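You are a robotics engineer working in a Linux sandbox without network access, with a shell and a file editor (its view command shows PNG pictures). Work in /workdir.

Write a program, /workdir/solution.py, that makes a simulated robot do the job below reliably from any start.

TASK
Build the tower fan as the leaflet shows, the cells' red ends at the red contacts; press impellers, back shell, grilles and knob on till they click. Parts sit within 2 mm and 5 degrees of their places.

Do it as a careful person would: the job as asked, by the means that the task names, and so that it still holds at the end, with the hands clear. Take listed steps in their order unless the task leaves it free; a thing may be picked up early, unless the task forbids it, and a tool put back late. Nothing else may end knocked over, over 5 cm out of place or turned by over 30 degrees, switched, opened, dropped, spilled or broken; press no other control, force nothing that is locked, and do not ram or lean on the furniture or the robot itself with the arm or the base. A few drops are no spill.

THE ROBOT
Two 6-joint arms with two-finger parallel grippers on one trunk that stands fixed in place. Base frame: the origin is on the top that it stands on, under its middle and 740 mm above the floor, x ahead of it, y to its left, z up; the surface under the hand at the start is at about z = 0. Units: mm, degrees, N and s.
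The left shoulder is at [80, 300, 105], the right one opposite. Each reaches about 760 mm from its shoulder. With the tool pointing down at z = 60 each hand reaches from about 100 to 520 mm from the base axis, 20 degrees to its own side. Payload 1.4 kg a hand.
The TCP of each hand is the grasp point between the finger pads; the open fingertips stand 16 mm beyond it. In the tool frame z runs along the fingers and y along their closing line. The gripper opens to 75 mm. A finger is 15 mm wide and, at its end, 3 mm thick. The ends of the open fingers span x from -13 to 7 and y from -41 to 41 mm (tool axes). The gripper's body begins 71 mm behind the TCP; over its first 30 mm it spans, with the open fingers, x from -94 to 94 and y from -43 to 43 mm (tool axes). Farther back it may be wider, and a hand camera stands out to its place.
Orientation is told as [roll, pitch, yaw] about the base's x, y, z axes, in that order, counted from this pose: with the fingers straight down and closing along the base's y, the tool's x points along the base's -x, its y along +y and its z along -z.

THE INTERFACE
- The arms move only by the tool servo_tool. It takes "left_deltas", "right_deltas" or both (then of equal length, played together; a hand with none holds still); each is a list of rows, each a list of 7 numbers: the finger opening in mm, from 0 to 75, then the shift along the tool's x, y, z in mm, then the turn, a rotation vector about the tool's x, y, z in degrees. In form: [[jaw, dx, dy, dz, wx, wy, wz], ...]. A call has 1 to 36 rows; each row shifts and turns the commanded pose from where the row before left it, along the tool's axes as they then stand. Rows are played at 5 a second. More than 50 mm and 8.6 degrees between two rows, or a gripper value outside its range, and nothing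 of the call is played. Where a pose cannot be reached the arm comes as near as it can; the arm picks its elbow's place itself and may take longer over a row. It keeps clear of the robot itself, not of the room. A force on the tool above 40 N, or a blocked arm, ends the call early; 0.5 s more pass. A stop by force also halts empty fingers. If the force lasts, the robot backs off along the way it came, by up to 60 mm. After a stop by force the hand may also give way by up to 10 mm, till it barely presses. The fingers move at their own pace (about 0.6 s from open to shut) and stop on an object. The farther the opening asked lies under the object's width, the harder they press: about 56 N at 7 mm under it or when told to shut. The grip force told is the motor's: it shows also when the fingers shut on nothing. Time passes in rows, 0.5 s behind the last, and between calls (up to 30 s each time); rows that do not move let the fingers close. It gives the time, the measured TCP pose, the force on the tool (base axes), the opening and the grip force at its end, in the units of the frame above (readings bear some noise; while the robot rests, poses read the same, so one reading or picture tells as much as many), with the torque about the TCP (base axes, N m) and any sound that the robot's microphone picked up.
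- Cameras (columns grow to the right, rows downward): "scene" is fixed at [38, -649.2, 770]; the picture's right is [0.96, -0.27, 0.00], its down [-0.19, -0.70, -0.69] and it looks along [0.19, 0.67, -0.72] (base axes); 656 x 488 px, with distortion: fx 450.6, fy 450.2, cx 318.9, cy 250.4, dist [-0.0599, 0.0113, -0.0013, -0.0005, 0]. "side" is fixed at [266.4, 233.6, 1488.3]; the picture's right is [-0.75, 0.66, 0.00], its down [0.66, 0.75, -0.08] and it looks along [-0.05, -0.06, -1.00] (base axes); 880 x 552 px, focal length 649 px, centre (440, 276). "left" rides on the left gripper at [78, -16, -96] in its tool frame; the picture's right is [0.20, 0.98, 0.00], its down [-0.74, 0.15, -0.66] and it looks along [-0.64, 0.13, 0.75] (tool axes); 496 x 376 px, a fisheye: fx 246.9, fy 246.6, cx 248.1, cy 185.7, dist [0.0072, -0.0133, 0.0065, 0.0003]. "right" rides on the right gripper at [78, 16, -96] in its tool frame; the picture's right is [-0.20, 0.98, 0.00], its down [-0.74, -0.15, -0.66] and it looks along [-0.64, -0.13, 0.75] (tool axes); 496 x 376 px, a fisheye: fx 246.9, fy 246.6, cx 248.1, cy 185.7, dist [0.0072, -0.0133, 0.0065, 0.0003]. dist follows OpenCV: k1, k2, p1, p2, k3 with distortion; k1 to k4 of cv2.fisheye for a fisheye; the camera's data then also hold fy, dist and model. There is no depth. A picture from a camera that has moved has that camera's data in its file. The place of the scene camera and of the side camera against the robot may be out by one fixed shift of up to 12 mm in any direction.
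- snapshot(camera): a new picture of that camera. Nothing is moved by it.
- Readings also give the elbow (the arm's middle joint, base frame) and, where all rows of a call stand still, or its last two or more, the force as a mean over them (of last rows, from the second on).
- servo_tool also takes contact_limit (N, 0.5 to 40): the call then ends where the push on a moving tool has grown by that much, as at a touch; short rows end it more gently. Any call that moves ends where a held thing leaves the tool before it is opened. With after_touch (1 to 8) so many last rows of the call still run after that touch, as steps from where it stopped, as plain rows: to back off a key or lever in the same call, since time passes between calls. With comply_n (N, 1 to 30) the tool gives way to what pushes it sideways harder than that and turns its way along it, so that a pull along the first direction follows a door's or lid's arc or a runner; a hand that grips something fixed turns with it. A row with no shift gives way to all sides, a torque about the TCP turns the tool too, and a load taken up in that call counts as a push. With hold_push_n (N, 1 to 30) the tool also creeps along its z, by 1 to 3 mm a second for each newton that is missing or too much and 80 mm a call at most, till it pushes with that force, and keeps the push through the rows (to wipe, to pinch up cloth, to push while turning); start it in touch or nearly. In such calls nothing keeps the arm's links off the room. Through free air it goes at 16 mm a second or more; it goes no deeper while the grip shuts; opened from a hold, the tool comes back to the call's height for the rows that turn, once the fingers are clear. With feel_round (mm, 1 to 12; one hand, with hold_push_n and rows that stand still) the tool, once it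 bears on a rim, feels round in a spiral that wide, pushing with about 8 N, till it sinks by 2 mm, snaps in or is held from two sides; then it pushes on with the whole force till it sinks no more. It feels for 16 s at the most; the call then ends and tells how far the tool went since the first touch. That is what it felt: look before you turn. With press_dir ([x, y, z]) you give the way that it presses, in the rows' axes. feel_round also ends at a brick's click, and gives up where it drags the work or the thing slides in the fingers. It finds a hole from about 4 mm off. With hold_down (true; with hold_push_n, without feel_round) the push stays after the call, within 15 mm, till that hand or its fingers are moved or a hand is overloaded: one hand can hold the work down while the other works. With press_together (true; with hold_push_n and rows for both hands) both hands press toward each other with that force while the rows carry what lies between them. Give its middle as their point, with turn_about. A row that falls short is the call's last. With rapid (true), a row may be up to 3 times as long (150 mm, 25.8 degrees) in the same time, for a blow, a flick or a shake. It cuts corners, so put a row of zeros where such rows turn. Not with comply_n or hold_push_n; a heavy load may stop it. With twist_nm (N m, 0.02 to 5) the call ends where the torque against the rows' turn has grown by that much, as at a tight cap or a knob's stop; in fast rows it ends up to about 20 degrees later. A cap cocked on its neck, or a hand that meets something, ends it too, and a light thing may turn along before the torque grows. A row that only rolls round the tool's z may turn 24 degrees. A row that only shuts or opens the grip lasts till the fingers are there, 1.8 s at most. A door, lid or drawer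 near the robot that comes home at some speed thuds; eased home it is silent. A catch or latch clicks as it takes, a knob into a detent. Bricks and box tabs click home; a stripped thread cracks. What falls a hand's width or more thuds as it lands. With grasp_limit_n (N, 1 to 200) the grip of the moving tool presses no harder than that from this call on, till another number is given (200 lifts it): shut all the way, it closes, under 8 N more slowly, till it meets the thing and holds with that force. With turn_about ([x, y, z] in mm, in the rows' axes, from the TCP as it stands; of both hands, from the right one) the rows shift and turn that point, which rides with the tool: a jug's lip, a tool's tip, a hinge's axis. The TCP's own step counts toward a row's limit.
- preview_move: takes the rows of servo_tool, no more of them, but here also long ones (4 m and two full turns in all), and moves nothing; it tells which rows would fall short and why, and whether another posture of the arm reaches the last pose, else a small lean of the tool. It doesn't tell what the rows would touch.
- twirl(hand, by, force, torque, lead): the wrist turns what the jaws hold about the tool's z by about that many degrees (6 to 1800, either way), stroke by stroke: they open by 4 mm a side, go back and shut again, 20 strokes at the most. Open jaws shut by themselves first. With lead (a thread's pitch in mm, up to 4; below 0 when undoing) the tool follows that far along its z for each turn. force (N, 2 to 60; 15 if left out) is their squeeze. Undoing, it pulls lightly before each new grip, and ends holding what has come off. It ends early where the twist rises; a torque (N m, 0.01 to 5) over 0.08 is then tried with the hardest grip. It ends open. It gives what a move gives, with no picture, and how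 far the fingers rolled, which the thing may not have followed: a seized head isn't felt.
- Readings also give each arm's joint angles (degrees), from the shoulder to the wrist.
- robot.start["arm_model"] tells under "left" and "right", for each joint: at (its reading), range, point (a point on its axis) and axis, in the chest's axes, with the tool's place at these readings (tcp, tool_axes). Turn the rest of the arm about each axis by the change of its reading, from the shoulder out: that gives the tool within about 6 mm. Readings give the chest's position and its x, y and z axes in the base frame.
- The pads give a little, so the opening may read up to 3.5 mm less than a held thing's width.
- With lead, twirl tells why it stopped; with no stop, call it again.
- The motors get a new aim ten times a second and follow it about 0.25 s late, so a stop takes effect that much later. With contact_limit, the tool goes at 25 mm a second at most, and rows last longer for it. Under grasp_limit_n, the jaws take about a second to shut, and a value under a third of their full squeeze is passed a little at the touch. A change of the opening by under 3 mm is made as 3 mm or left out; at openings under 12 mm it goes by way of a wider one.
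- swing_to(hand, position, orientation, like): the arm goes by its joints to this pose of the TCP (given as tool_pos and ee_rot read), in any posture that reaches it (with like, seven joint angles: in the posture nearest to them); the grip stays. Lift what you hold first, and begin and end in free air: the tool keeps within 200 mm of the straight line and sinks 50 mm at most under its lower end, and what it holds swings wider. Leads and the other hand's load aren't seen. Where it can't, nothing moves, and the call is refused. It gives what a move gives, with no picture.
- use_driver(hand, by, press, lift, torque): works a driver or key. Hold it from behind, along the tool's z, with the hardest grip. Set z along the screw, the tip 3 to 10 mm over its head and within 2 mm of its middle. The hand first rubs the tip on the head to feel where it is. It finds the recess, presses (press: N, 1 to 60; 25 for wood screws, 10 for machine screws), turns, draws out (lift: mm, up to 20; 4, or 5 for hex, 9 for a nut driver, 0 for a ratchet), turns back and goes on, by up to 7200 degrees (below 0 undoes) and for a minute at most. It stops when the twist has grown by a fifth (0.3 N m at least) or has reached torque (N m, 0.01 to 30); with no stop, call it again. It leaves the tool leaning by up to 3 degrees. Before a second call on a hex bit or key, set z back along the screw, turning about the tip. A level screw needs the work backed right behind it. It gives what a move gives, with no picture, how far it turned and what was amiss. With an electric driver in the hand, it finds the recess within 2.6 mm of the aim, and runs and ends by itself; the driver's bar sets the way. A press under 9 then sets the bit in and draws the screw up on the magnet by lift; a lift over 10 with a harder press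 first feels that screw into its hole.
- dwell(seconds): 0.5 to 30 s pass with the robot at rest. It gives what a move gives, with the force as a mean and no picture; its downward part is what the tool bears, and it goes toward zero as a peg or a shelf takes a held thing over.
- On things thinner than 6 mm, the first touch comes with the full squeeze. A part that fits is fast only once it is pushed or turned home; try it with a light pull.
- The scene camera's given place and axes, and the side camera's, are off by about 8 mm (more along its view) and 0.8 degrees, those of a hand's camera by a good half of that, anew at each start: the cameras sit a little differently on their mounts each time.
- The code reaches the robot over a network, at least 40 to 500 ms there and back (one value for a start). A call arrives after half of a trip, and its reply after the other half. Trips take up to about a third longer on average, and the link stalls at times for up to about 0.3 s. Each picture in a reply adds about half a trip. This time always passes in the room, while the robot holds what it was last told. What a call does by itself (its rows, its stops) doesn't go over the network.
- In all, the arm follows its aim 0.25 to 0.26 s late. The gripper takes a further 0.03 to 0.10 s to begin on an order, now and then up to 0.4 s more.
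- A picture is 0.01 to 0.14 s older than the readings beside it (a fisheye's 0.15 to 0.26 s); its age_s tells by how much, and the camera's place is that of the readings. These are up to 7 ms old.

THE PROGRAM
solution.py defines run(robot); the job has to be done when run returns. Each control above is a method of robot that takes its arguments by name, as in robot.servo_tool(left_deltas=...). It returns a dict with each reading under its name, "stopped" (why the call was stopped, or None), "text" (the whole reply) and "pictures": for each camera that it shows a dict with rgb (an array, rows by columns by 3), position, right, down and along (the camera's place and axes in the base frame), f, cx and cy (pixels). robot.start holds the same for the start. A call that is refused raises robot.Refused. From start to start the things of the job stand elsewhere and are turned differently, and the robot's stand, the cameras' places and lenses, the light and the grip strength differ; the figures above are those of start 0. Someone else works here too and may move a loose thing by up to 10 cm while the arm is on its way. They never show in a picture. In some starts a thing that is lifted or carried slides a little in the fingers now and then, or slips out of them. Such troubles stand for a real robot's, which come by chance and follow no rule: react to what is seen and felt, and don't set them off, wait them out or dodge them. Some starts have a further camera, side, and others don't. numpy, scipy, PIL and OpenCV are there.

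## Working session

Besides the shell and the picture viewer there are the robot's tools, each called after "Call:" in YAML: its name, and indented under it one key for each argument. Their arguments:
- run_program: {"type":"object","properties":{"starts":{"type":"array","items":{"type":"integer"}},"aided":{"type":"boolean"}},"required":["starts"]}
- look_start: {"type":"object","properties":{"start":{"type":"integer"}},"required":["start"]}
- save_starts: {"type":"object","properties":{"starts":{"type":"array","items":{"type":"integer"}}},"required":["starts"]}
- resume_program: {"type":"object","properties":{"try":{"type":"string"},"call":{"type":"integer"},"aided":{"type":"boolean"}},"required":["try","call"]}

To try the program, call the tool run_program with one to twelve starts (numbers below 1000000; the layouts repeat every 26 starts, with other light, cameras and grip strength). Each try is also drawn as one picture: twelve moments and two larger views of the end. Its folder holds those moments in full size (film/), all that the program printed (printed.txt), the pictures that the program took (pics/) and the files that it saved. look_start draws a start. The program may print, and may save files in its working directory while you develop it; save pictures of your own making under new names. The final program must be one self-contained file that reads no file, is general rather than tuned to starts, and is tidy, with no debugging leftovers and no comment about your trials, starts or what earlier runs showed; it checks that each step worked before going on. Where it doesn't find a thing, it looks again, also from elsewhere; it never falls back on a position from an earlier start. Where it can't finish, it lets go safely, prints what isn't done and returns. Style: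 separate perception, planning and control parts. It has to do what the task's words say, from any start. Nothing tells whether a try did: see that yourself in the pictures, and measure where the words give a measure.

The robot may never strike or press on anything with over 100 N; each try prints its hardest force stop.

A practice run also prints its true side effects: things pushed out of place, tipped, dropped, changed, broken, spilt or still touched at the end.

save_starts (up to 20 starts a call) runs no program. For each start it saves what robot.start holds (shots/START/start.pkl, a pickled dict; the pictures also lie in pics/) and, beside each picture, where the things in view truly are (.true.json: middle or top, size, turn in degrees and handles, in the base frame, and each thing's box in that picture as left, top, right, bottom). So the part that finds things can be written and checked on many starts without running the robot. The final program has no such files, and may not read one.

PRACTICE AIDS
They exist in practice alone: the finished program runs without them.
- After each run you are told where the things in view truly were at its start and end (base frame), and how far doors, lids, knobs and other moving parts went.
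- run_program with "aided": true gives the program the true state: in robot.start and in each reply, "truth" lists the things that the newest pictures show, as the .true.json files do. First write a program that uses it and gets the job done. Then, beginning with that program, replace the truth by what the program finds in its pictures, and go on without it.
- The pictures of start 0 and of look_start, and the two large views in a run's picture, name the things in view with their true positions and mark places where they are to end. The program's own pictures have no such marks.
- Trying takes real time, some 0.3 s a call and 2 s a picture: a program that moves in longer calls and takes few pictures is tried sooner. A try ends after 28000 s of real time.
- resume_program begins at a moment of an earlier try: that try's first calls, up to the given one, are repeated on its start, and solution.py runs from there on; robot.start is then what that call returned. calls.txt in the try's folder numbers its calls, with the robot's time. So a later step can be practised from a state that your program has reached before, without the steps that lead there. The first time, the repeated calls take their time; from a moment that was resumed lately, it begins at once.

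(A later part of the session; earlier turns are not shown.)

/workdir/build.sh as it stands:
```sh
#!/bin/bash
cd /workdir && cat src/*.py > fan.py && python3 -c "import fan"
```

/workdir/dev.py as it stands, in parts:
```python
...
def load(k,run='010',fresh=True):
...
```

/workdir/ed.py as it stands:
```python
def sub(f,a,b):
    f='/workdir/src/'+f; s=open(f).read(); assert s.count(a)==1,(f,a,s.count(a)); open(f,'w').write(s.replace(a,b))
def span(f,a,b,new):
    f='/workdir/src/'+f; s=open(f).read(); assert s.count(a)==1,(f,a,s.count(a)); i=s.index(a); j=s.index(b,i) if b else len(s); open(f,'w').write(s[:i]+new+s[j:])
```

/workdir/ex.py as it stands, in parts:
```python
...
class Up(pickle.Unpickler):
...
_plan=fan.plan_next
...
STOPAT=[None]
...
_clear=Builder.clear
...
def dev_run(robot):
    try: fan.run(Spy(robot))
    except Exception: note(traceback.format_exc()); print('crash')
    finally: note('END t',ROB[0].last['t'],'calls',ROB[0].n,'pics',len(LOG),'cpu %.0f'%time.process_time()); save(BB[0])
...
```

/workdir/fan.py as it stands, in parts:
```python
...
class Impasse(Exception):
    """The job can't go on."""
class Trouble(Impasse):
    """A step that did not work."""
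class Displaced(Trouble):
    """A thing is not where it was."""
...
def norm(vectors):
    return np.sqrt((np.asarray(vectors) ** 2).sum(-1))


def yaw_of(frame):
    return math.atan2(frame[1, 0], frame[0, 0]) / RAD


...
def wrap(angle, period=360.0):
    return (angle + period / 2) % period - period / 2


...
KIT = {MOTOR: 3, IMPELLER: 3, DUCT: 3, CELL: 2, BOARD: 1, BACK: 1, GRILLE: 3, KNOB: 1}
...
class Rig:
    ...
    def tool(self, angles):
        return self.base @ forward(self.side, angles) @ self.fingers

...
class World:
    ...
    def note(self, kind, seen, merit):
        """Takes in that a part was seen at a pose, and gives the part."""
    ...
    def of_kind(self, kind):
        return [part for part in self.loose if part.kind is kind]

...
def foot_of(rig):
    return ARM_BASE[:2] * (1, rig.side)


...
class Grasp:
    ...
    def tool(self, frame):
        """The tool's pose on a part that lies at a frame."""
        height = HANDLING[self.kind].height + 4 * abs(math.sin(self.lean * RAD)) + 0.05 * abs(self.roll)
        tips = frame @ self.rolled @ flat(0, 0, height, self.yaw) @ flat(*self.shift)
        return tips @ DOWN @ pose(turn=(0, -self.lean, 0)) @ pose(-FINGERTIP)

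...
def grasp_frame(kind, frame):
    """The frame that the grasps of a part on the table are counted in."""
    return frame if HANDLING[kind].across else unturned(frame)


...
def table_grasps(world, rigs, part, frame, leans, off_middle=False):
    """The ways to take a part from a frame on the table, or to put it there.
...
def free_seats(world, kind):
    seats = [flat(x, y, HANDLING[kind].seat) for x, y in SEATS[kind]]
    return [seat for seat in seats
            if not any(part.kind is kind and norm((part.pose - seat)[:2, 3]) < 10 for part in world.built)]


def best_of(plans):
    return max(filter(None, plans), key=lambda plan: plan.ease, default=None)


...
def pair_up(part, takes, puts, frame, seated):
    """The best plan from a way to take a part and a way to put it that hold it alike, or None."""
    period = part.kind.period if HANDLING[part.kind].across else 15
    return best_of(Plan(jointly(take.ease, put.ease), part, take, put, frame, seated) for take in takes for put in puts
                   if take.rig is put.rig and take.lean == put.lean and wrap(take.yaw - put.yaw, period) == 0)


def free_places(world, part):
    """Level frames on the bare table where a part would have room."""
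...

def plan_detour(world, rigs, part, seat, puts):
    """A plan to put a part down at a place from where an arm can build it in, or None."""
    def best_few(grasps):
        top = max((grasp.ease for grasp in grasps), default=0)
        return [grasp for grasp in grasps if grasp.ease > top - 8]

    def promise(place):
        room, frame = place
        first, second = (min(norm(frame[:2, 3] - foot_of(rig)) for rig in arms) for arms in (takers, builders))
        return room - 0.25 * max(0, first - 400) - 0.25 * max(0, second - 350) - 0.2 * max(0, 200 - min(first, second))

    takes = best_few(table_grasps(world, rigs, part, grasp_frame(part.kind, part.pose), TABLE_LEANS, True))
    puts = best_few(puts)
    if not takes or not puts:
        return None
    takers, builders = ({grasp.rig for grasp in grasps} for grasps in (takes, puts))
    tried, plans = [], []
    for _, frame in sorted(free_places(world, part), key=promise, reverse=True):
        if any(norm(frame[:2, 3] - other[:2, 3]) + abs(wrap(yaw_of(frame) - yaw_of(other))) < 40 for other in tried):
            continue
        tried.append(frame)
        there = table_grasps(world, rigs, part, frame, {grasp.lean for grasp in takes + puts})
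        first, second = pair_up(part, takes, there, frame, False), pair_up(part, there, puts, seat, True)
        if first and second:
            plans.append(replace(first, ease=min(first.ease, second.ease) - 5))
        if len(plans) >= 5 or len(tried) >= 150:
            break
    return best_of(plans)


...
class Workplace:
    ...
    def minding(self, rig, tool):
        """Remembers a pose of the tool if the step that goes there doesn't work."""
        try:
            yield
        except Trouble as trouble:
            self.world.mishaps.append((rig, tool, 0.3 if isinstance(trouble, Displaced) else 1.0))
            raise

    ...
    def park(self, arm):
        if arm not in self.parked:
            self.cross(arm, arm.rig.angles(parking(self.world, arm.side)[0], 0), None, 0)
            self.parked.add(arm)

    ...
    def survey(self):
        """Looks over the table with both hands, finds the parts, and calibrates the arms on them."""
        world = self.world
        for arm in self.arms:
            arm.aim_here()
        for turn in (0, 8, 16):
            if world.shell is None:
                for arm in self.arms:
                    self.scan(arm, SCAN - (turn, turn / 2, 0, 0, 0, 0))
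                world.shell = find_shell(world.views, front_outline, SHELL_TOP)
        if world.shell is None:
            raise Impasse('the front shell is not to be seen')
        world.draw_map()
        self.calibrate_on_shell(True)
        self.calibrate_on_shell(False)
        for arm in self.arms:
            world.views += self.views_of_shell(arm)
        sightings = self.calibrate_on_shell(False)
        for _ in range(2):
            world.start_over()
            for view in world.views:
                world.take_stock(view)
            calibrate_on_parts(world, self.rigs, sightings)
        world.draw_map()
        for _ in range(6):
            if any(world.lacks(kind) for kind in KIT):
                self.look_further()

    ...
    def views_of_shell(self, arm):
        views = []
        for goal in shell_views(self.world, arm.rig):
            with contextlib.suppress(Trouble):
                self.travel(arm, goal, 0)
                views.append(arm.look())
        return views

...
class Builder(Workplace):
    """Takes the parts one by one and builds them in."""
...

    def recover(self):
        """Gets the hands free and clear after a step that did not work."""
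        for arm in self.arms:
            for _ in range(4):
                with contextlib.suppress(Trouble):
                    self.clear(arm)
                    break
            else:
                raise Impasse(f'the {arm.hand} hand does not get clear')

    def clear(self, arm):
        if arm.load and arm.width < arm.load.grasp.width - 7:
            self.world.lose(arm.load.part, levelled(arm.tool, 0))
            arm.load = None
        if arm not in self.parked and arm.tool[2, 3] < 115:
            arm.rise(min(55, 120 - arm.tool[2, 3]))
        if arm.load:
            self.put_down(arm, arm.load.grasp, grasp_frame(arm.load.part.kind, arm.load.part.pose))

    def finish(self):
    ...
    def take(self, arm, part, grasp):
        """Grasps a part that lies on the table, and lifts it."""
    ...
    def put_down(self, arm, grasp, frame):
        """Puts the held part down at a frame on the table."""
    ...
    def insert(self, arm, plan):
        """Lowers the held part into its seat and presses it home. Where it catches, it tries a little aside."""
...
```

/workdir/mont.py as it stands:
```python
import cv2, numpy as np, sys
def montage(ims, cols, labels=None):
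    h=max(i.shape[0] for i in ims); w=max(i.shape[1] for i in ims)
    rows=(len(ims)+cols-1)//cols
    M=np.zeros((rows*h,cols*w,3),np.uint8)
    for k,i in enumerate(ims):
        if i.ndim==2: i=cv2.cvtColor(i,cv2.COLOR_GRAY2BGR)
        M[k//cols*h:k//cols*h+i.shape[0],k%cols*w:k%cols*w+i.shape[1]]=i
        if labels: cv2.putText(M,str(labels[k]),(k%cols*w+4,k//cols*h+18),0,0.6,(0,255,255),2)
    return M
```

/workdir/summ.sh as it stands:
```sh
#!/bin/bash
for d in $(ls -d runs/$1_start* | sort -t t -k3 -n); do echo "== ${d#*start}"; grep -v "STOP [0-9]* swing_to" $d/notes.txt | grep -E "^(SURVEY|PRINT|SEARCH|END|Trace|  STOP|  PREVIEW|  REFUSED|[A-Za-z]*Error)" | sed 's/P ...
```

```bash
cd /workdir; ls runs/034_start241 | head -20; tail -70 runs/034_start241/calls.txt | cut -c1-220; ls runs/034_start241/pics | tail -12; cat sol_dev.py | head -80
```

```text
calls.txt
film
film.png
pics
printed.txt
solution.py
668 909.0 s swing_to
669 909.1 s preview_move
670 916.1 s servo_tool
671 916.1 s snapshot
672 917.0 s preview_move
673 918.5 s servo_tool
674 918.6 s snapshot
675 918.7 s preview_move
676 920.5 s servo_tool
677 921.6 s servo_tool
678 921.7 s preview_move
679 923.0 s servo_tool
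680 924.2 s servo_tool
681 924.2 s preview_move
682 925.6 s servo_tool
683 926.8 s servo_tool
684 926.9 s preview_move
685 928.2 s servo_tool
686 929.0 s servo_tool
687 930.0 s servo_tool
688 930.0 s preview_move
689 931.6 s servo_tool
690 931.6 s snapshot
691 932.6 s swing_to
692 933.9 s preview_move
693 941.7 s servo_tool
694 949.8 s servo_tool
695 953.0 s servo_tool
696 953.0 s snapshot
697 953.3 s preview_move
698 954.7 s servo_tool
699 955.8 s servo_tool
700 957.0 s servo_tool
701 957.8 s servo_tool
702 958.5 s servo_tool
703 958.6 s preview_move
704 960.4 s servo_tool
705 961.5 s swing_to
706 961.6 s preview_move
707 969.4 s servo_tool
708 970.4 s servo_tool
709 971.1 s swing_to
710 971.3 s preview_move
711 979.1 s servo_tool
712 982.8 s servo_tool
713 982.9 s snapshot
714 983.8 s preview_move
715 985.1 s servo_tool
716 985.2 s snapshot
717 985.4 s preview_move
718 987.1 s servo_tool
719 987.9 s servo_tool
720 988.9 s servo_tool
721 988.9 s preview_move
722 990.5 s servo_tool
723 990.5 s snapshot
724 991.5 s swing_to
725 991.7 s preview_move
726 997.7 s servo_tool
727 997.7 s snapshot
728 998.0 s preview_move
729 1000.2 s servo_tool
730 1000.9 s swing_to
731 1001.7 s swing_to
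732 1002.5 s swing_to
733 1003.2 s swing_to
734 1004.0 s swing_to
735 1004.8 s swing_to
736 1005.0 s preview_move
737 1012.8 s servo_tool
737_left.json
737_left.png
744_left.json
744_left.png
761_right.json
761_right.png
764_right.json
764_right.png
771_right.json
771_right.png
776_right.json
776_right.png
import sys
sys.path.insert(0,"/workdir")
from ex import dev_run as run
```

View /workdir/runs/034_start241/film.png

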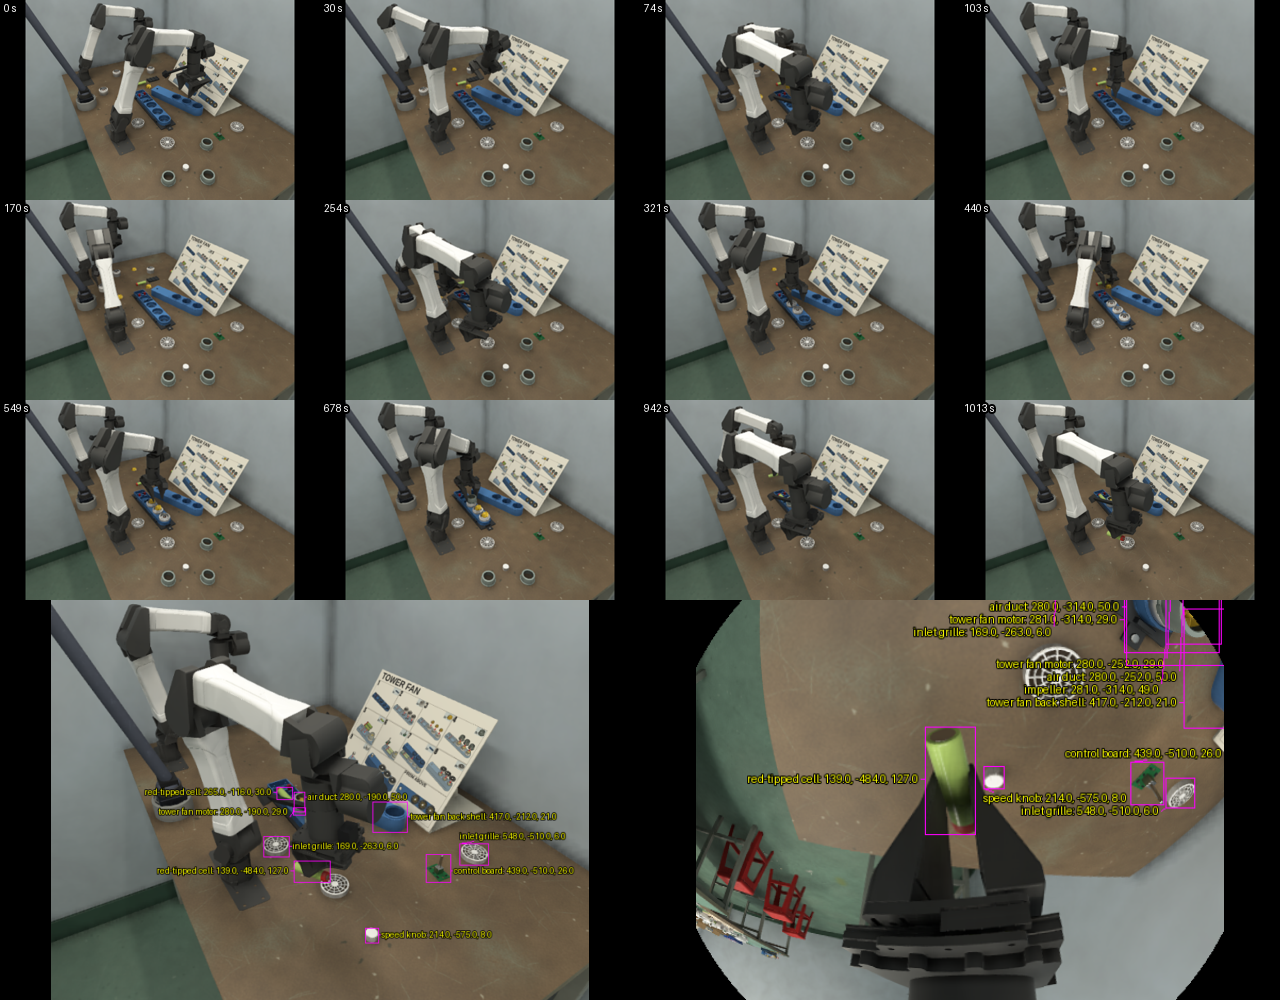

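```bash
cd /workdir && export OMP_NUM_THREADS=1 && python3 - <<'E'
import cv2,glob,json
from mont import montage
d='runs/034_start241/pics/'
f=sorted((f for f in glob.glob(d+'*.png') if '/000_' not in f),key=lambda f:int(f.split('/')[-1].split('_')[0]))[-9:]
cv2.imwrite('v/a.png',montage([cv2.imread(x) for x in f],3,[x.split('/')[-1] for x in f]))
for x in f:
    j=json.load(open(x[:-4]+'.json')); print(x.split('/')[-1], j.get('position'), j.get('along'))
E
cat sol_218.py; sed -n 1,200p ex.py
```

```text
714_left.png [463.6, 204.6, 195.6] [0.548, -0.6662, -0.5059]
718_left.png [557.4, 17.0, 190.0] [0.2101, 0.4758, -0.8542]
721_left.png [553.5, 19.3, 155.6] [0.2153, 0.4753, -0.8531]
737_left.png [555.0, 17.1, 159.3] [0.2024, 0.477, -0.8553]
744_left.png [217.9, -83.7, 166.4] [-0.572, -0.0477, -0.8189]
761_right.png [262.2, -102.1, 163.5] [-0.6884, 0.0345, -0.7245]
764_right.png [267.1, -106.9, 129.4] [-0.6838, 0.0318, -0.729]
771_right.png [267.3, -103.8, 133.2] [-0.6872, 0.0322, -0.7258]
776_right.png [301.3, -212.2, 163.9] [0.0324, 0.6494, -0.7598]
import sys,glob
sys.path.insert(0,"/workdir")
import ex, fan
from fan import CELL, read_joints, read_tool
def restore(B):
    robot=ex.ROB[0]
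    u=ex.Up(open(glob.glob('/workdir/runs/032_start218/ck_511_*.pkl')[0],'rb')); u.robot=robot; d,n,p,p2=u.load()
    B.__dict__.update(d); B.parked=set()
    for a in B.arms:
        a.reply=robot.start; a.q=read_joints(robot.start,a.hand); a.aim=read_tool(robot.start,a.hand); a.load=None
        a.jaw=float(min(75,max(0,a.width))); a.aim_here()
    for p in B.world.of_kind(CELL): B.world.lose(p,p.pose)
    return True
ex.restore=restore
def run(robot):
    ex.LIMIT[0]=420; ex.STOPAT[0]=['board']; ex.dev_run(robot)
# dev: logging wrappers
from dev import *
import fan,os,io,traceback
cv2.setNumThreads(0)
LIMIT=[3000]; LOG=[]; CALLS=[]; TAG=['']; ROB=[None]
class Spy:
    def __init__(s,robot): s.r=robot; s.start=robot.start; s.Refused=robot.Refused; s.n=0; s.last=robot.start; s.truth=robot.start.get('truth',[]); ROB[0]=s
    def __getattr__(s,name):
        f=getattr(s.r,name)
        def g(**k):
            if s.last.get('t',0)>s.start.get('t',0)+LIMIT[0]: raise SystemError('cutoff')
            try: r=f(**k)
            except s.Refused as e: note('  REFUSED',name,str(e)[:200]); raise
            s.n+=1
            if name=='preview_move':
                if any('fall short' in q for q in r): note('  PREVIEW',s.n,TAG[0],r['text'][:260].replace('\n',' '))
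                return r
            if 't' in r and name!='preview_move': s.last=r
            if r.get('truth'): s.truth=r['truth']
            if r.get('stopped') or any('reach' in q for q in r): note('  STOP',s.n,name,{a:b for a,b in r.items() if a=='t' or not(a.startswith(('left_','right_','chest')) or a in('pictures','truth','text'))})
            if r.get('heard'): note('    heard',r['heard'],s.n)
            CALLS.append(dict(n=s.n,name=name,tag=TAG[0],rows=len(k.get('left_deltas') or k.get('right_deltas') or []),reply={a:b for a,b in r.items() if a not in('pictures','truth','text')})); return r
        return g
def snapshot(self):
    s=self.robot.snapshot(camera=self.hand); data=s['pictures'][self.hand]
    v=View(Picture(data,self.width),self.rig,self.q,self.way)
    LOG.append(dict(h=self.hand,tag=TAG[0],pic={k:x for k,x in data.items() if k!='rgb'},jaw=self.width,q=self.q,way=self.way,truth=self.robot.truth,t=self.reply['t'],n=self.robot.n,load=self.load and (self.load.part.kind.name,self.load.gripped.copy(),self.load.held.copy()))); return v
Arm.snapshot=snapshot
_send=Arm.send
def send(self,aims,jaw=None,**k):
    try: _send(self,aims,jaw,**k)
    finally: CALLS[-1].update(h=self.hand,aim=aims[-1],q=self.q,way=self.way,bias=self.bias.copy(),tool=self.tool)
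Arm.send=send
F=[None]
def fmt(x):
    if isinstance(x,(float,np.floating)): return '%.2f'%x
    if isinstance(x,np.ndarray): return '['+' '.join('%.1f'%v for v in x.ravel())+']'
    return x
def note(*a):
    if F[0] is None: F[0]=open('notes.txt','w')
    print(*map(fmt,a),file=F[0],flush=True)
fan.print=lambda *a: note('PRINT',*a)
def save(B,**k): pickle.dump(dict(log=LOG,calls=CALLS,rigs={a.hand:a.rig for a in B.arms},shell=B.world.shell,built=[(p.kind.name,p.pose) for p in B.world.built],**k),open('log.pkl','wb'))
def truth_near(kind,p):
    c=[t for t in ROB[0].truth if kind.name in t['name']]
    return min(c,key=lambda t:norm(np.array(t['centre'][:2])-p[:2])) if c else None
def tfmt(t,T): return t and f"{fmt(apply(inv(T),t['centre']))} z{t['foot_top_z']} tilt {t['tilt']} yaw {t['yaw']}"
class Pk(pickle.Pickler):
    def persistent_id(s,o):
        if isinstance(o,Spy): return 'robot'
        if isinstance(o,Kind): return o.name
class Up(pickle.Unpickler):
    def persistent_load(s,i): return s.robot if i=='robot' else {k.name:k for k in KIT}[i]
def checkpoint(B):
    robot=ROB[0]; B.arms[0].relax(); V=B.world.views; B.world.views=[[v for v in V if v.rig is r][-1] for r in B.rigs]
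    with open('ck_%d_%.2f.pkl'%(robot.n,robot.last['t']),'wb') as f: Pk(f).dump((B.__dict__,robot.n,robot.last['left_tool_pos'],robot.last['right_tool_pos']))
    B.world.views=V
def restore(B):
    robot=ROB[0]
    if robot.start.get('t',1)==0: return False
    for f in sorted(glob.glob('/workdir/runs/*/ck_*_%.2f.pkl'%robot.start['t']),reverse=True):
        u=Up(open(f,'rb')); u.robot=robot; d,n,p,p2=u.load()
        if norm(np.subtract(p,robot.start['left_tool_pos']))+norm(np.subtract(p2,robot.start['right_tool_pos']))<1: B.__dict__.update(d); robot.n=n; note('restored',f); return True
    raise Exception('no checkpoint %s'%robot.start['t'])
def wrap_(cls,name,after=None,before=None):
    f=getattr(cls,name)
    def g(self,*a,**k):
        n=ROB[0].n; old=TAG[0]; TAG[0]=name
        try:
            pre=before and before(self,*a,**k); r=f(self,*a,**k)
        finally: TAG[0]=old
        if after: after(self,r,ROB[0].n-n,pre,*a,**k)
        return r
    setattr(cls,name,g)
def force(arm): return np.array(arm.reply[arm.hand+'_ft_force'])
_survey=Workplace.survey
def survey(B):
    if not restore(B):
        _survey(B); W=B.world
        note('SURVEY',ROB[0].last['t'],twist_of(W.shell),'n',ROB[0].n,{k.name:len(W.of_kind(k))-n for k,n in KIT.items() if len(W.of_kind(k))!=n},'cpu %.0f'%time.process_time())
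Workplace.survey=survey
_plan=fan.plan_next
def plan_(W,rigs,kind):
    p=_plan(W,rigs,kind)
    if p: note(kind.name.upper(),'LR'[p.take.rig.side<0],p.part.pose[:3,3],'->','seat' if p.seated else 'table',p.frame[:2,3],'yaw',p.take.yaw,p.put.yaw,'lean',p.take.lean,'roll',p.take.roll,p.take.shift if any(p.take.shift) else '','ease %.0f'%p.ease,'ck',ROB[0].n,'t %.0f'%ROB[0].last['t'])
    return p
fan.plan_next=plan_
STOPAT=[None]
def _adv(B,k):
    if STOPAT[0] and k.name in STOPAT[0]: raise SystemError('cutoff')
    checkpoint(B)
wrap_(Builder,'advance',before=_adv)
wrap_(Workplace,'search',lambda B,r,n,p,k: n and note('SEARCH',k.name,n,'calls'))
wrap_(Builder,'aim_at',lambda B,r,n,p,v,part,g,pl,d: note('  seen',r[0][:3,3],'truth',tfmt(truth_near(part.kind,r[0][:3,3]),levelled(r[0],0))))
wrap_(Arm,'lower',lambda a,r,n,p,T,s: note('  lower',n,(a.tool-T)[:3,3],force(a)))
wrap_(Arm,'settle',lambda a,r,n,p,T: note('  settle',n,twist_of(inv(T)@a.tool)))
wrap_(Arm,'trim',lambda a,r,n,p,h,f,sp,s: note('   trim',n,p,a.miss(h,f,sp)),lambda a,h,f,sp,s: a.miss(h,f,sp))
wrap_(Arm,'press',lambda a,r,n,p,f: note('   press',f,'dz',(a.tool@a.load.held)[2,3]-p,force(a)),lambda a,f:(a.tool@a.load.held)[2,3])
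LAST={}
def keep(name):
    f=getattr(fan,name)
    def g(*a,**k): LAST[name]=f(*a,**k); return LAST[name]
    setattr(fan,name,g)
for nm in('fit_outline','fit_held','fit_assembly'): keep(nm)
wrap_(Builder,'sight_load',lambda B,r,n,p,a,v: note('   load',ROB[0].n,'w',a.width,LAST['fit_held'].support,LAST['fit_held'].shown,twist_of(inv(a.load.gripped)@a.load.held)))
wrap_(Builder,'sight_assembly',lambda B,r,n,p,a,v: note('   asm',LAST['fit_assembly'].support,LAST['fit_assembly'].matched,twist_of(inv(B.world.shell)@v.camera@LAST['fit_assembly'].seen_at),'' if r else 'UNSEEN'))
wrap_(Builder,'sink',lambda B,r,n,p,a,T,*x: note('  sink',n,'h',r,p,twist_of(inv(T@a.load.held)@a.tool@a.load.held),force(a)),lambda B,a,T,*x: ((a.tool-T)@a.load.held)[2,3])
for nm in('press_home','take','put_down','insert','line_up','hover','check_seated','recover','let_go'): wrap_(Builder,nm)
_sits=fan.sits
def sits_(view,shell,part,built):
    r=_sits(view,shell,part,built); f=LAST['fit_outline']
    note('  DONE' if r else '  ASKEW',f.support,f.shown,twist_of(inv(shell@part.pose)@view.camera@f.seen_at),tfmt(truth_near(part.kind,(shell@part.pose)[:3,3]),BB[0].world.shell@part.pose)); return r
fan.sits=sits_
_init=Builder.__init__; BB=[None]
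def init(B,robot): _init(B,robot); BB[0]=B
Builder.__init__=init
wrap_(Workplace,'look_further',lambda B,r,n,p,*a: note('  further',n,[k.name for k in KIT if B.world.lacks(k)]))
_clear=Builder.clear
def clear(B,arm):
    try: _clear(B,arm)
    except Trouble as t: note('PRINT clear:',str(t)); raise
Builder.clear=clear
wrap_(Arm,'grips',lambda a,r,n,p,w: r or note('PRINT no grip',w,[c['reply'].get(a.hand+'_grip_width') for c in CALLS[-3:]]))
def dev_run(robot):
    try: fan.run(Spy(robot))
    except Exception: note(traceback.format_exc()); print('crash')
    finally: note('END t',ROB[0].last['t'],'calls',ROB[0].n,'pics',len(LOG),'cpu %.0f'%time.process_time()); save(BB[0])
# practice only: lets go of parts on the way, to try the recovery
DROP={}; DONE_=set(); RNG=[None]
_follow=Arm.follow
def follow(a,path,*x,**k):
    if DROP and a.load and TAG[0]=='insert' and len(path)>5 and not x[2:] and len(x)==2 and (a.load.part.kind,len(BB[0].world.built)) not in DONE_:
        kind=a.load.part.kind; DONE_.add((kind,len(BB[0].world.built)))
        if RNG[0] is None: RNG[0]=np.random.default_rng(int(abs(ROB[0].start['left_tool_pos'][2]*1e3+ROB[0].start['right_tool_pos'][0]*77)))
        if RNG[0].random()<DROP.get(kind.name,0):
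            rows=a.rows_to(a.aims_for(path))[:33]; cut=1+int(RNG[0].random()**1.5*.75*len(rows)); rows=rows[:cut+3]
            for r in rows[cut:]: r[0]=min(75,a.width+14)
            before=ROB[0].truth
            a.reply=a.robot.servo_tool(**{a.hand+'_deltas':rows+[[min(75,a.width+14)]+[0]*6]})
            a.reply=a.robot.servo_tool(**{a.hand+'_deltas':[[0]*7]*4}); a.aim=read_tool(a.reply,a.hand); a.aim_here()
            a.robot.snapshot(camera='scene'); tr=ROB[0].truth
            known=[p.pose[:3,3] for p in BB[0].world.of_kind(kind)]+[(BB[0].world.shell@p.pose)[:3,3] for p in BB[0].world.built if p.kind is kind]
            note('PRINT DROP',kind.name,'row',cut,'tcp',a.tool[:3,3],'w',a.width,[(t['centre'],t['tilt']) for t in tr if kind.name in t['name'] and all(norm(np.subtract(t['centre'],p)[:2])>12 for p in known)])
            raise Trouble('dropped')
    _follow(a,path,*x,**k)
Arm.follow=follow
```

View /workdir/v/a.png

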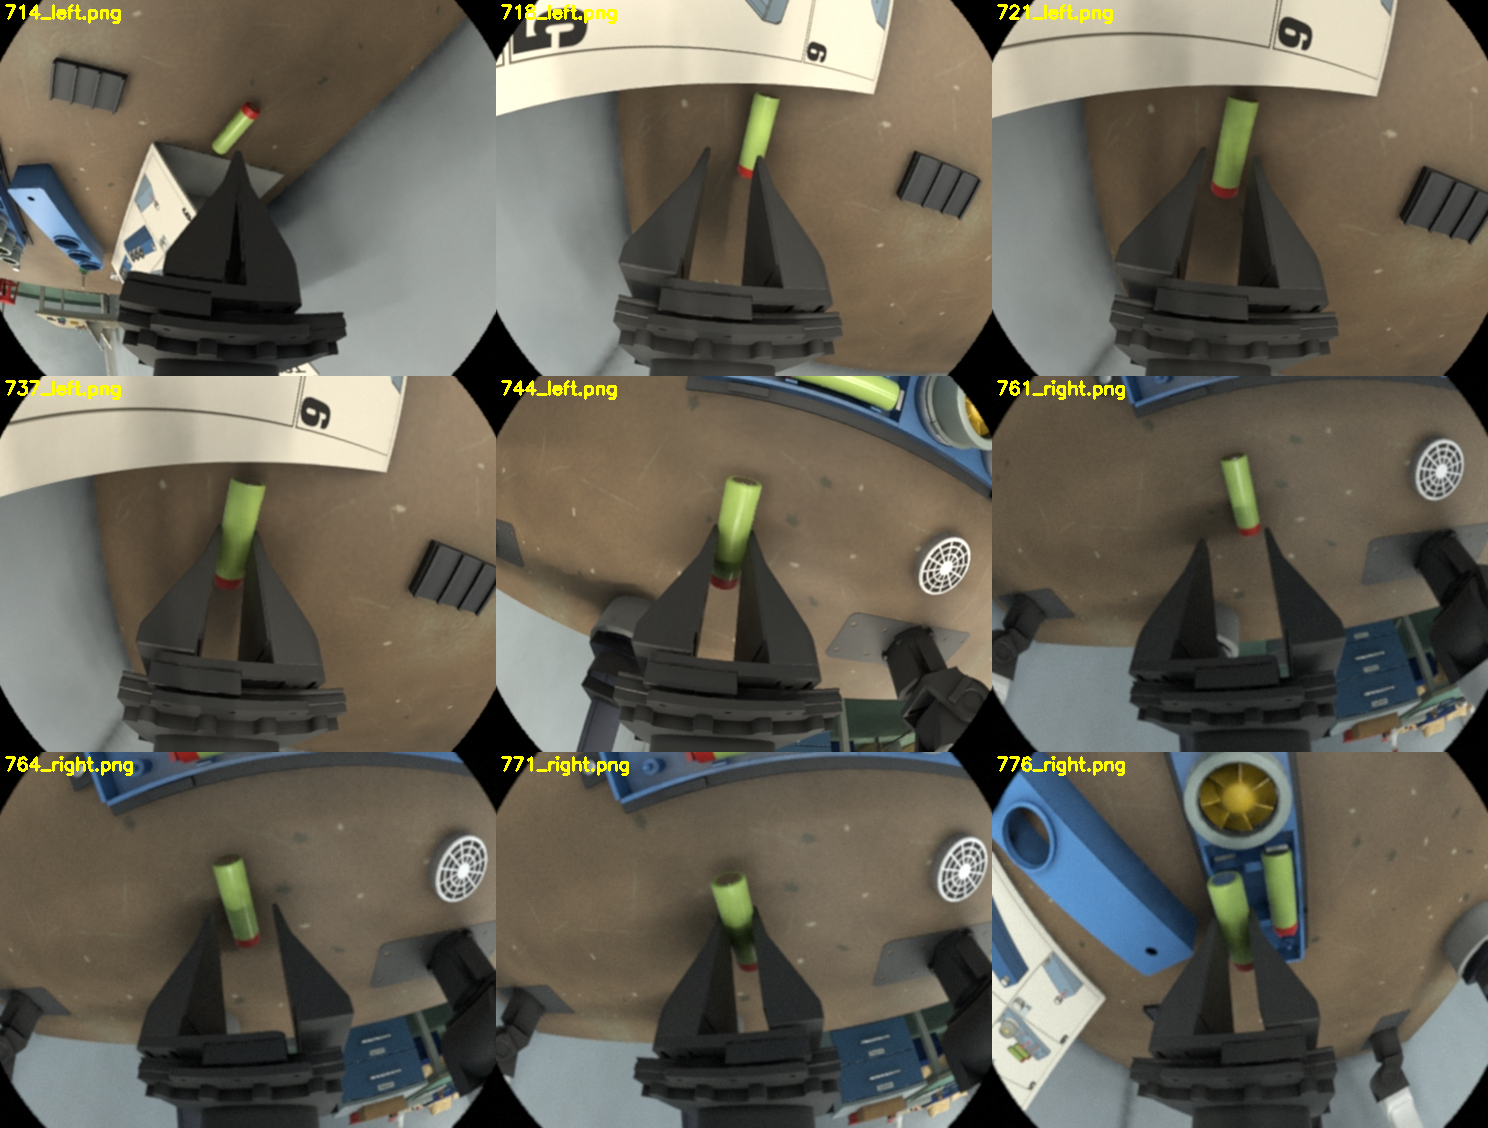

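```bash
cd /workdir && export OMP_NUM_THREADS=1 && grep -ln "def plan_detour\|def recover" src/*.py && python3 - <<'E'
import glob,os
from ed import *
P=[os.path.basename(f) for f in glob.glob('src/*.py') if 'def plan_detour' in open(f).read()][0]
J=[os.path.basename(f) for f in glob.glob('src/*.py') if 'def recover' in open(f).read()][0]
sub(P,'''def plan_detour(world, rigs, part, seat, puts):''','''def likely_places(world, part, promise):
    """The frames of free places for a part that lie well apart, the most promising first."""
    given = []
    for _, frame in sorted(free_places(world, part), key=promise, reverse=True):
        if all(norm(frame[:2, 3] - other[:2, 3]) + abs(wrap(yaw_of(frame) - yaw_of(other))) >= 40 for other in given):
            given.append(frame)
            yield frame


def plan_put_away(world, part, grasp):
    """A plan to put a part that is held with a grasp down wherever the arm has most room, or None."""
    def promise(place):
        room, frame = place
        return room - 0.25 * abs(norm(frame[:2, 3] - foot_of(grasp.rig)) - 300)

    return best_of(pair_up(part, [grasp], table_grasps(world, [grasp.rig], part, frame, [grasp.lean]), frame, False)
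                   for frame in itertools.islice(likely_places(world, part, promise), 40))


def plan_detour(world, rigs, part, seat, puts):''')
sub(P,'''    tried, plans = [], []
    for _, frame in sorted(free_places(world, part), key=promise, reverse=True):
        if any(norm(frame[:2, 3] - other[:2, 3]) + abs(wrap(yaw_of(frame) - yaw_of(other))) < 40 for other in tried):
            continue
        tried.append(frame)
''','''    plans = []
    for frame in itertools.islice(likely_places(world, part, promise), 150):
''')
sub(P,'''        if len(plans) >= 5 or len(tried) >= 150:''','''        if len(plans) >= 5:''')
sub(J,'''        for arm in self.arms:
            for _ in range(4):
                with contextlib.suppress(Trouble):
                    self.clear(arm)
                    break
            else:
                raise Impasse(f'the {arm.hand} hand does not get clear')

    def clear(self, arm):
''','''        for arm in self.arms:
            if not self.gets_clear(arm):
                raise Impasse(f'the {arm.hand} hand does not get clear')

    def gets_clear(self, arm):
        for attempt in range(6):
            with contextlib.suppress(Trouble):
                self.clear(arm, attempt > 0)
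                return True
        return False

    def clear(self, arm, elsewhere):
        """Lifts a hand, and puts what it holds back where it lay, or down elsewhere."""
''')
sub(J,'''            self.put_down(arm, arm.load.grasp, grasp_frame(arm.load.part.kind, arm.load.part.pose))
''','''            part, grasp = arm.load.part, arm.load.grasp
            plan = plan_put_away(self.world, part, grasp) if elsewhere or part.askew else None
            grasp, frame = (plan.put, plan.frame) if plan else (grasp, grasp_frame(part.kind, part.pose))
            with self.minding(arm.rig, grasp.tool(frame)):
                self.put_down(arm, grasp, frame)
''')
sub(J,'''            with contextlib.suppress(Trouble):
                self.clear(arm)
            with contextlib.suppress(Trouble):
                self.park(arm)''','''            self.gets_clear(arm)
            with contextlib.suppress(Trouble):
                self.park(arm)''')
s=open('ex.py').read()
s=s.replace("def clear(B,arm):\n    try: _clear(B,arm)","def clear(B,arm,*a):\n    try: _clear(B,arm,*a)")
open('ex.py','w').write(s)
E
./build.sh; diff cand_034.py fan.py | head -120; awk 'length>120' fan.py | wc -l
cat > pa.py <<'E'
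import sys,glob,time
import ex,fan
from fan import *
n=0
for d in sorted(glob.glob('runs/03[12]_start*')+glob.glob('runs/029_start*'))[:3]:
    seen=set()
    for f in sorted(glob.glob(d+'/ck_*.pkl'),key=lambda f:int(f.split('ck_')[1].split('_')[0])):
        u=ex.Up(open(f,'rb')); u.robot=None; D,*_=u.load(); W=D['world']; rigs=D['rigs']
        kind=next(k for k in KIT if free_seats(W,k))
        if kind in seen or not W.of_kind(kind): continue
        seen.add(kind)
        p=ex._plan(W,rigs,kind)
        if not p: continue
        W.loose.remove(p.part); t=time.time(); q=plan_put_away(W,p.part,p.take)
        print(d[-8:],kind.name,'LR'[p.take.rig.side<0],q and (q.frame[:2,3].round(),round(yaw_of(q.frame)),round(q.put.ease,1),q.put.yaw,q.put.lean,q.put.roll),'%.1fs'%(time.time()-t),flush=True)
E
timeout 100 python3 pa.py
```

```text
src/l_grasp.py
src/n_job.py
1601a1602,1620
> def likely_places(world, part, promise):
>     """The frames of free places for a part that lie well apart, the most promising first."""
>     given = []
>     for _, frame in sorted(free_places(world, part), key=promise, reverse=True):
>         if all(norm(frame[:2, 3] - other[:2, 3]) + abs(wrap(yaw_of(frame) - yaw_of(other))) >= 40 for other in given):
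>             given.append(frame)
>             yield frame
> 
> 
> def plan_put_away(world, part, grasp):
>     """A plan to put a part that is held with a grasp down wherever the arm has most room, or None."""
>     def promise(place):
>         room, frame = place
>         return room - 0.25 * abs(norm(frame[:2, 3] - foot_of(grasp.rig)) - 300)
> 
>     return best_of(pair_up(part, [grasp], table_grasps(world, [grasp.rig], part, frame, [grasp.lean]), frame, False)
>                    for frame in itertools.islice(likely_places(world, part, promise), 40))
> 
> 
1618,1622c1637,1638
<     tried, plans = [], []
<     for _, frame in sorted(free_places(world, part), key=promise, reverse=True):
<         if any(norm(frame[:2, 3] - other[:2, 3]) + abs(wrap(yaw_of(frame) - yaw_of(other))) < 40 for other in tried):
<             continue
<         tried.append(frame)
---
>     plans = []
>     for frame in itertools.islice(likely_places(world, part, promise), 150):
1627c1643
<         if len(plans) >= 5 or len(tried) >= 150:
---
>         if len(plans) >= 5:
2065,2069c2081
<             for _ in range(4):
<                 with contextlib.suppress(Trouble):
<                     self.clear(arm)
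<                     break
<             else:
---
>             if not self.gets_clear(arm):
2072c2084,2092
<     def clear(self, arm):
---
>     def gets_clear(self, arm):
>         for attempt in range(6):
>             with contextlib.suppress(Trouble):
>                 self.clear(arm, attempt > 0)
>                 return True
>         return False
> 
>     def clear(self, arm, elsewhere):
>         """Lifts a hand, and puts what it holds back where it lay, or down elsewhere."""
2079c2099,2103
<             self.put_down(arm, arm.load.grasp, grasp_frame(arm.load.part.kind, arm.load.part.pose))
---
>             part, grasp = arm.load.part, arm.load.grasp
>             plan = plan_put_away(self.world, part, grasp) if elsewhere or part.askew else None
>             grasp, frame = (plan.put, plan.frame) if plan else (grasp, grasp_frame(part.kind, part.pose))
>             with self.minding(arm.rig, grasp.tool(frame)):
>                 self.put_down(arm, grasp, frame)
2083,2084c2107
<             with contextlib.suppress(Trouble):
<                 self.clear(arm)
---
>             self.gets_clear(arm)
0
Traceback (most recent call last):
  File "/workdir/pa.py", line 15, in <module>
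    print(d[-8:],kind.name,'LR'[p.take.rig.side<0],q and (q.frame[:2,3].round(),round(yaw_of(q.frame)),round(q.put.ease,1),q.put.yaw,q.put.lean,q.put.roll),'%.1fs'%(time.time()-t),flush=True)
    ~~~~~^^^^^^^^^^^^^^^^^^^^^^^^^^^^^^^^^^^^^^^^^^^^^^^^^^^^^^^^^^^^^^^^^^^^^^^^^^^^^^^^^^^^^^^^^^^^^^^^^^^^^^^^^^^^^^^^^^^^^^^^^^^^^^^^^^^^^^^^^^^^^^^^^^^^^^^^^^^^^^^^^^^^^^^^^^^^^^^^^^^^^^
TypeError: <lambda>() got an unexpected keyword argument 'flush'
```

```bash
cd /workdir && export OMP_NUM_THREADS=1 && sed -i 's/^n=0/from builtins import print/' pa.py && timeout 90 python3 pa.py
cat > sol_away.py <<'E'
# practice only: sends parts back from over their seats, and refuses the way back to where they lay
import sys
sys.path.insert(0,"/workdir")
import ex, fan
from fan import Builder, Displaced, Trouble
DONE=set(); BLOCK=[False]
_over=Builder.over_entry
def over(B,arm,plan,*a):
    k=plan.part.kind.name
    if k not in DONE and k in ('motor','impeller','cell','board','back shell'):
        DONE.add(k); BLOCK[0]=True; raise Displaced(f'the {k} is sent back (test)')
    return _over(B,arm,plan,*a)
Builder.over_entry=over
_put=Builder.put_down
def put(B,arm,grasp,frame):
    if BLOCK[0]: BLOCK[0]=False; raise Trouble('no way back (test)')
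    ex.note('PRINT put down',arm.load.part.kind.name,frame[:2,3],fan.yaw_of(frame)); return _put(B,arm,grasp,frame)
Builder.put_down=put
def run(robot):
    ex.STOPAT[0]=['grille']; ex.dev_run(robot)
E
```

```text
start156 motor L (array([180.,  96.]), 0, np.float64(21.0), 300, 0, 0.0) 2.6s
start163 motor R (array([ 308., -448.]), 0, np.float64(21.0), 330, 0, 0.0) 2.9s
start170 motor L (array([436., 304.]), 0, np.float64(21.0), 0, 0, 0.0) 3.8s
```

```bash
cd /workdir && export OMP_NUM_THREADS=1 && for d in $(ls -d runs/02[4-8]_start* runs/03[0-2]_start*); do echo -n "$d:$(ls $d/ck_* 2>/dev/null | wc -l) "; done | tr ' ' '\n' | grep -v ':0$' | tail -30 | tr '\n' ' '
D=$(for d in $(ls -d runs/02[4-8]_start* runs/03[0-2]_start*); do [ $(ls $d/ck_* 2>/dev/null | wc -l) -ge 19 ] && echo $d; done | tail -2); echo; echo $D
sed -i "s/^for d in sorted.*/for d in sys.argv[1:]:/" pa.py
for d in $D; do (timeout 70 python3 pa.py $d &) ; done; sleep 45; cp sol_away.py solution.py
```

```text
runs/025_start52:22 runs/025_start53:19 runs/025_start59:26 runs/025_start61:20 runs/025_start66:21 runs/025_start67:21 runs/025_start68:18 runs/025_start69:20 runs/025_start72:16 runs/025_start73:20 runs/025_start74:22 runs/025_start75:21 runs/027_start112:17 runs/027_start116:21 runs/027_start130:6 runs/027_start131:3 runs/027_start137:5 runs/027_start139:28 runs/027_start143:11 runs/027_start145:27 runs/027_start149:5 runs/027_start151:13 runs/027_start153:21 runs/027_start154:29 runs/032_start189:3 runs/032_start214:2 runs/032_start216:4 runs/032_start218:14 runs/032_start33:3 runs/032_start59:3 
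runs/027_start153 runs/027_start154
start154 motor L (array([180., 112.]), 0, np.float64(21.0), 300, 0, 0.0) 3.4s
start153 motor L (array([276., 240.]), 0, np.float64(18.6), 345, 8, 0.0) 4.3s
start154 impeller L (array([244., 464.]), 0, np.float64(21.0), 45, 0, 0.0) 4.6s
start153 impeller L (array([308., 368.]), 0, np.float64(21.0), 15, 0, 0.0) 4.8s
start154 duct R (array([180., 128.]), 0, np.float64(16.2), 75, 16, 0.0) 3.8s
start153 duct R (array([ 372., -224.]), 0, np.float64(21.0), 15, 0, 0.0) 3.3s
start154 cell L (array([356., 448.]), 45, np.float64(20.7), 0, 0, 0.0) 3.4s
start153 cell L (array([356., 256.]), 0, np.float64(20.9), 0, 0, 0.0) 3.7s
start154 board R (array([ 356., -368.]), 75, np.float64(21.0), 270, 0, 0.0) 1.0s
start154 back shell L (array([244., 464.]), 75, np.float64(15.6), 0, 16, 0.0) 1.0s
start154 grille L (array([ 180., -112.]), 0, np.float64(21.0), 285, 0, 0.0) 3.2s
start154 knob L (array([260., 416.]), 0, np.float64(21.0), 30, 0, 0.0) 4.4s
```

Call:
run_program:
  starts: [241,252]
  aided: true

```text
start 241: the program ran to its end; ended at 1364 s after 1057 calls; force stops 0; side effects: none; picture: runs/035_start241/film.png
truly, at the start (base frame, mm): tower fan motor middle [255.0, 241.0, 20.0], turned -66.0 degrees; air duct middle [133.0, -584.0, 13.0], turned -121.0 degrees; tower fan motor middle [113.0, 69.0, 20.0], turned 88.0 degrees; air duct middle [354.0, -526.0, 13.0], turned 13.0 degrees; tower fan motor middle [469.0, 173.0, 20.0], turned -147.0 degrees; air duct middle [255.0, -648.0, 13.0], turned 129.0 degrees; red-tipped cell middle [340.0, 56.0, 9.0], turned 2.0 degrees; red-tipped cell middle [587.0, 72.0, 9.0], turned -94.0 degrees; control board middle [439.0, -510.0, 26.0], turned -5.0 degrees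; impeller middle [174.0, -14.0, 7.0], turned 134.0 degrees; impeller middle [363.0, 8.0, 7.0], turned -103.0 degrees; impeller middle [383.0, 259.0, 7.0], turned 94.0 degrees; tower fan back shell middle [417.0, -212.0, 21.0], turned -70.0 degrees; speed knob middle [214.0, -575.0, 8.0], turned 63.0 degrees; inlet grille middle [169.0, -263.0, 6.0], turned -127.0 degrees; inlet grille middle [548.0, -510.0, 6.0], turned -171.0 degrees
truly, at the end (base frame, mm): tower fan motor middle [281.0, -312.0, 29.0], turned 84.0 degrees; air duct middle [281.0, -312.0, 50.0], turned -136.0 degrees; tower fan motor middle [280.0, -250.0, 29.0], turned 102.0 degrees; air duct middle [281.0, -188.0, 50.0], turned -33.0 degrees; tower fan motor middle [281.0, -188.0, 29.0], turned 3.0 degrees; air duct middle [281.0, -250.0, 50.0], turned 141.0 degrees; red-tipped cell middle [296.0, -115.0, 30.0], turned -90.0 degrees; red-tipped cell middle [264.0, -115.0, 30.0], turned -90.0 degrees; control board middle [281.0, -57.0, 48.0], turned 90.0 degrees; impeller middle [280.0, -250.0, 49.0], turned -24.0 degrees; impeller middle [281.0, -312.0, 49.0], turned 93.0 degrees; impeller middle [281.0, -188.0, 49.0], turned -131.0 degrees; tower fan back shell middle [281.0, -189.0, 47.0], turned -90.0 degrees; speed knob middle [214.0, -575.0, 8.0], turned 63.0 degrees; inlet grille middle [169.0, -263.0, 6.0], turned -127.0 degrees; inlet grille middle [548.0, -510.0, 6.0], turned -171.0 degrees
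crash

start 252: the program ran to its end; ended at 1413 s after 920 calls; force stops 0; side effects: none; picture: runs/035_start252/film.png
truly, at the start (base frame, mm): tower fan motor middle [158.0, 663.0, 20.0], turned 104.0 degrees; air duct middle [428.0, -284.0, 13.0], turned -1.0 degrees; tower fan motor middle [138.0, 575.0, 20.0], turned -56.0 degrees; air duct middle [250.0, -66.0, 13.0], turned -84.0 degrees; tower fan motor middle [85.0, 429.0, 20.0], turned -109.0 degrees; air duct middle [141.0, -91.0, 13.0], turned 60.0 degrees; red-tipped cell middle [329.0, 482.0, 9.0], turned 150.0 degrees; red-tipped cell middle [425.0, 590.0, 9.0], turned 50.0 degrees; control board middle [356.0, -141.0, 26.0], turned 37.0 degrees; impeller middle [462.0, 366.0, 7.0], turned -110.0 degrees; impeller middle [172.0, 413.0, 7.0], turned -104.0 degrees; impeller middle [337.0, 734.0, 7.0], turned -17.0 degrees; tower fan back shell middle [377.0, 192.0, 21.0], turned -86.0 degrees; speed knob middle [179.0, -226.0, 8.0], turned 52.0 degrees; inlet grille middle [607.0, -63.0, 6.0], turned 118.0 degrees; inlet grille middle [328.0, -56.0, 6.0], turned 1.0 degrees
truly, at the end (base frame, mm): tower fan motor middle [281.0, 148.0, 29.0], turned -60.0 degrees; air duct middle [281.0, 86.0, 50.0], turned 90.0 degrees; tower fan motor middle [280.0, 210.0, 29.0], turned -41.0 degrees; air duct middle [281.0, 148.0, 50.0], turned -60.0 degrees; tower fan motor middle [281.0, 86.0, 29.0], turned 57.0 degrees; air duct middle [281.0, 210.0, 50.0], turned 165.0 degrees; red-tipped cell middle [264.0, 283.0, 30.0], turned -90.0 degrees; red-tipped cell middle [295.0, 284.0, 30.0], turned -90.0 degrees; control board middle [280.0, 341.0, 48.0], turned -90.0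 degrees; impeller middle [281.0, 86.0, 49.0], turned 81.0 degrees; impeller middle [280.0, 210.0, 49.0], turned -106.0 degrees; impeller middle [281.0, 148.0, 49.0], turned 8.0 degrees; tower fan back shell middle [280.0, 210.0, 47.0], turned -90.0 degrees; speed knob middle [179.0, -226.0, 8.0], turned 52.0 degrees; inlet grille middle [607.0, -63.0, 6.0], turned 118.0 degrees; inlet grille middle [328.0, -56.0, 6.0], turned 1.0 degrees
crash
```

```bash
cd /workdir && cp cand_034.py solution.py; ./summ.sh 035
```

```text
== 241
SURVEY n 73 {} cpu 43
the motor is sent back (test).
PRINT clear: no way back (test)
PRINT put down motor [180.0 -144.0] 0.00
2 PRINT put down motor [164.0 -96.0] 0.00
the impeller is sent back (test).
PRINT clear: no way back (test)
PRINT put down impeller [228.0 32.0] 0.00
PRINT put down impeller [164.0 -80.0] 0.00
the cell is sent back (test).
PRINT clear: no way back (test)
PRINT put down cell [324.0 160.0] -30.00
PRINT put down cell [164.0 -80.0] 0.00
there is less room round the cell than it seemed.
the board is sent back (test).
PRINT clear: no way back (test)
PRINT put down board [372.0 -384.0] 165.00
the back shell is sent back (test).
PRINT clear: no way back (test)
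PRINT put down back shell [148.0 48.0] 60.00
Traceback (most recent call last):
SystemError: cutoff
END t 1363.80 calls 1057 pics 185 cpu 186
== 252
SURVEY n 86 {} cpu 51
the motor is sent back (test).
PRINT clear: no way back (test)
PRINT put down motor [132.0 48.0] 0.00
the impeller is not where it was.
the impeller is sent back (test).
PRINT clear: no way back (test)
PRINT put down impeller [132.0 48.0] 0.00
SEARCH impeller 4 calls
PRINT put down impeller [164.0 0.0] 0.00
the duct has slid in the fingers.
PRINT put down duct [250.7 -65.8] 0.00
the cell is sent back (test).
PRINT clear: no way back (test)
PRINT put down cell [164.0 16.0] -75.00
PRINT put down board [148.0 112.0] 0.00
the board is sent back (test).
PRINT clear: no way back (test)
PRINT put down board [132.0 0.0] 105.00
the back shell is sent back (test).
PRINT clear: no way back (test)
PRINT put down back shell [180.0 112.0] 90.00
Traceback (most recent call last):
SystemError: cutoff
END t 1412.30 calls 920 pics 169 cpu 154
```

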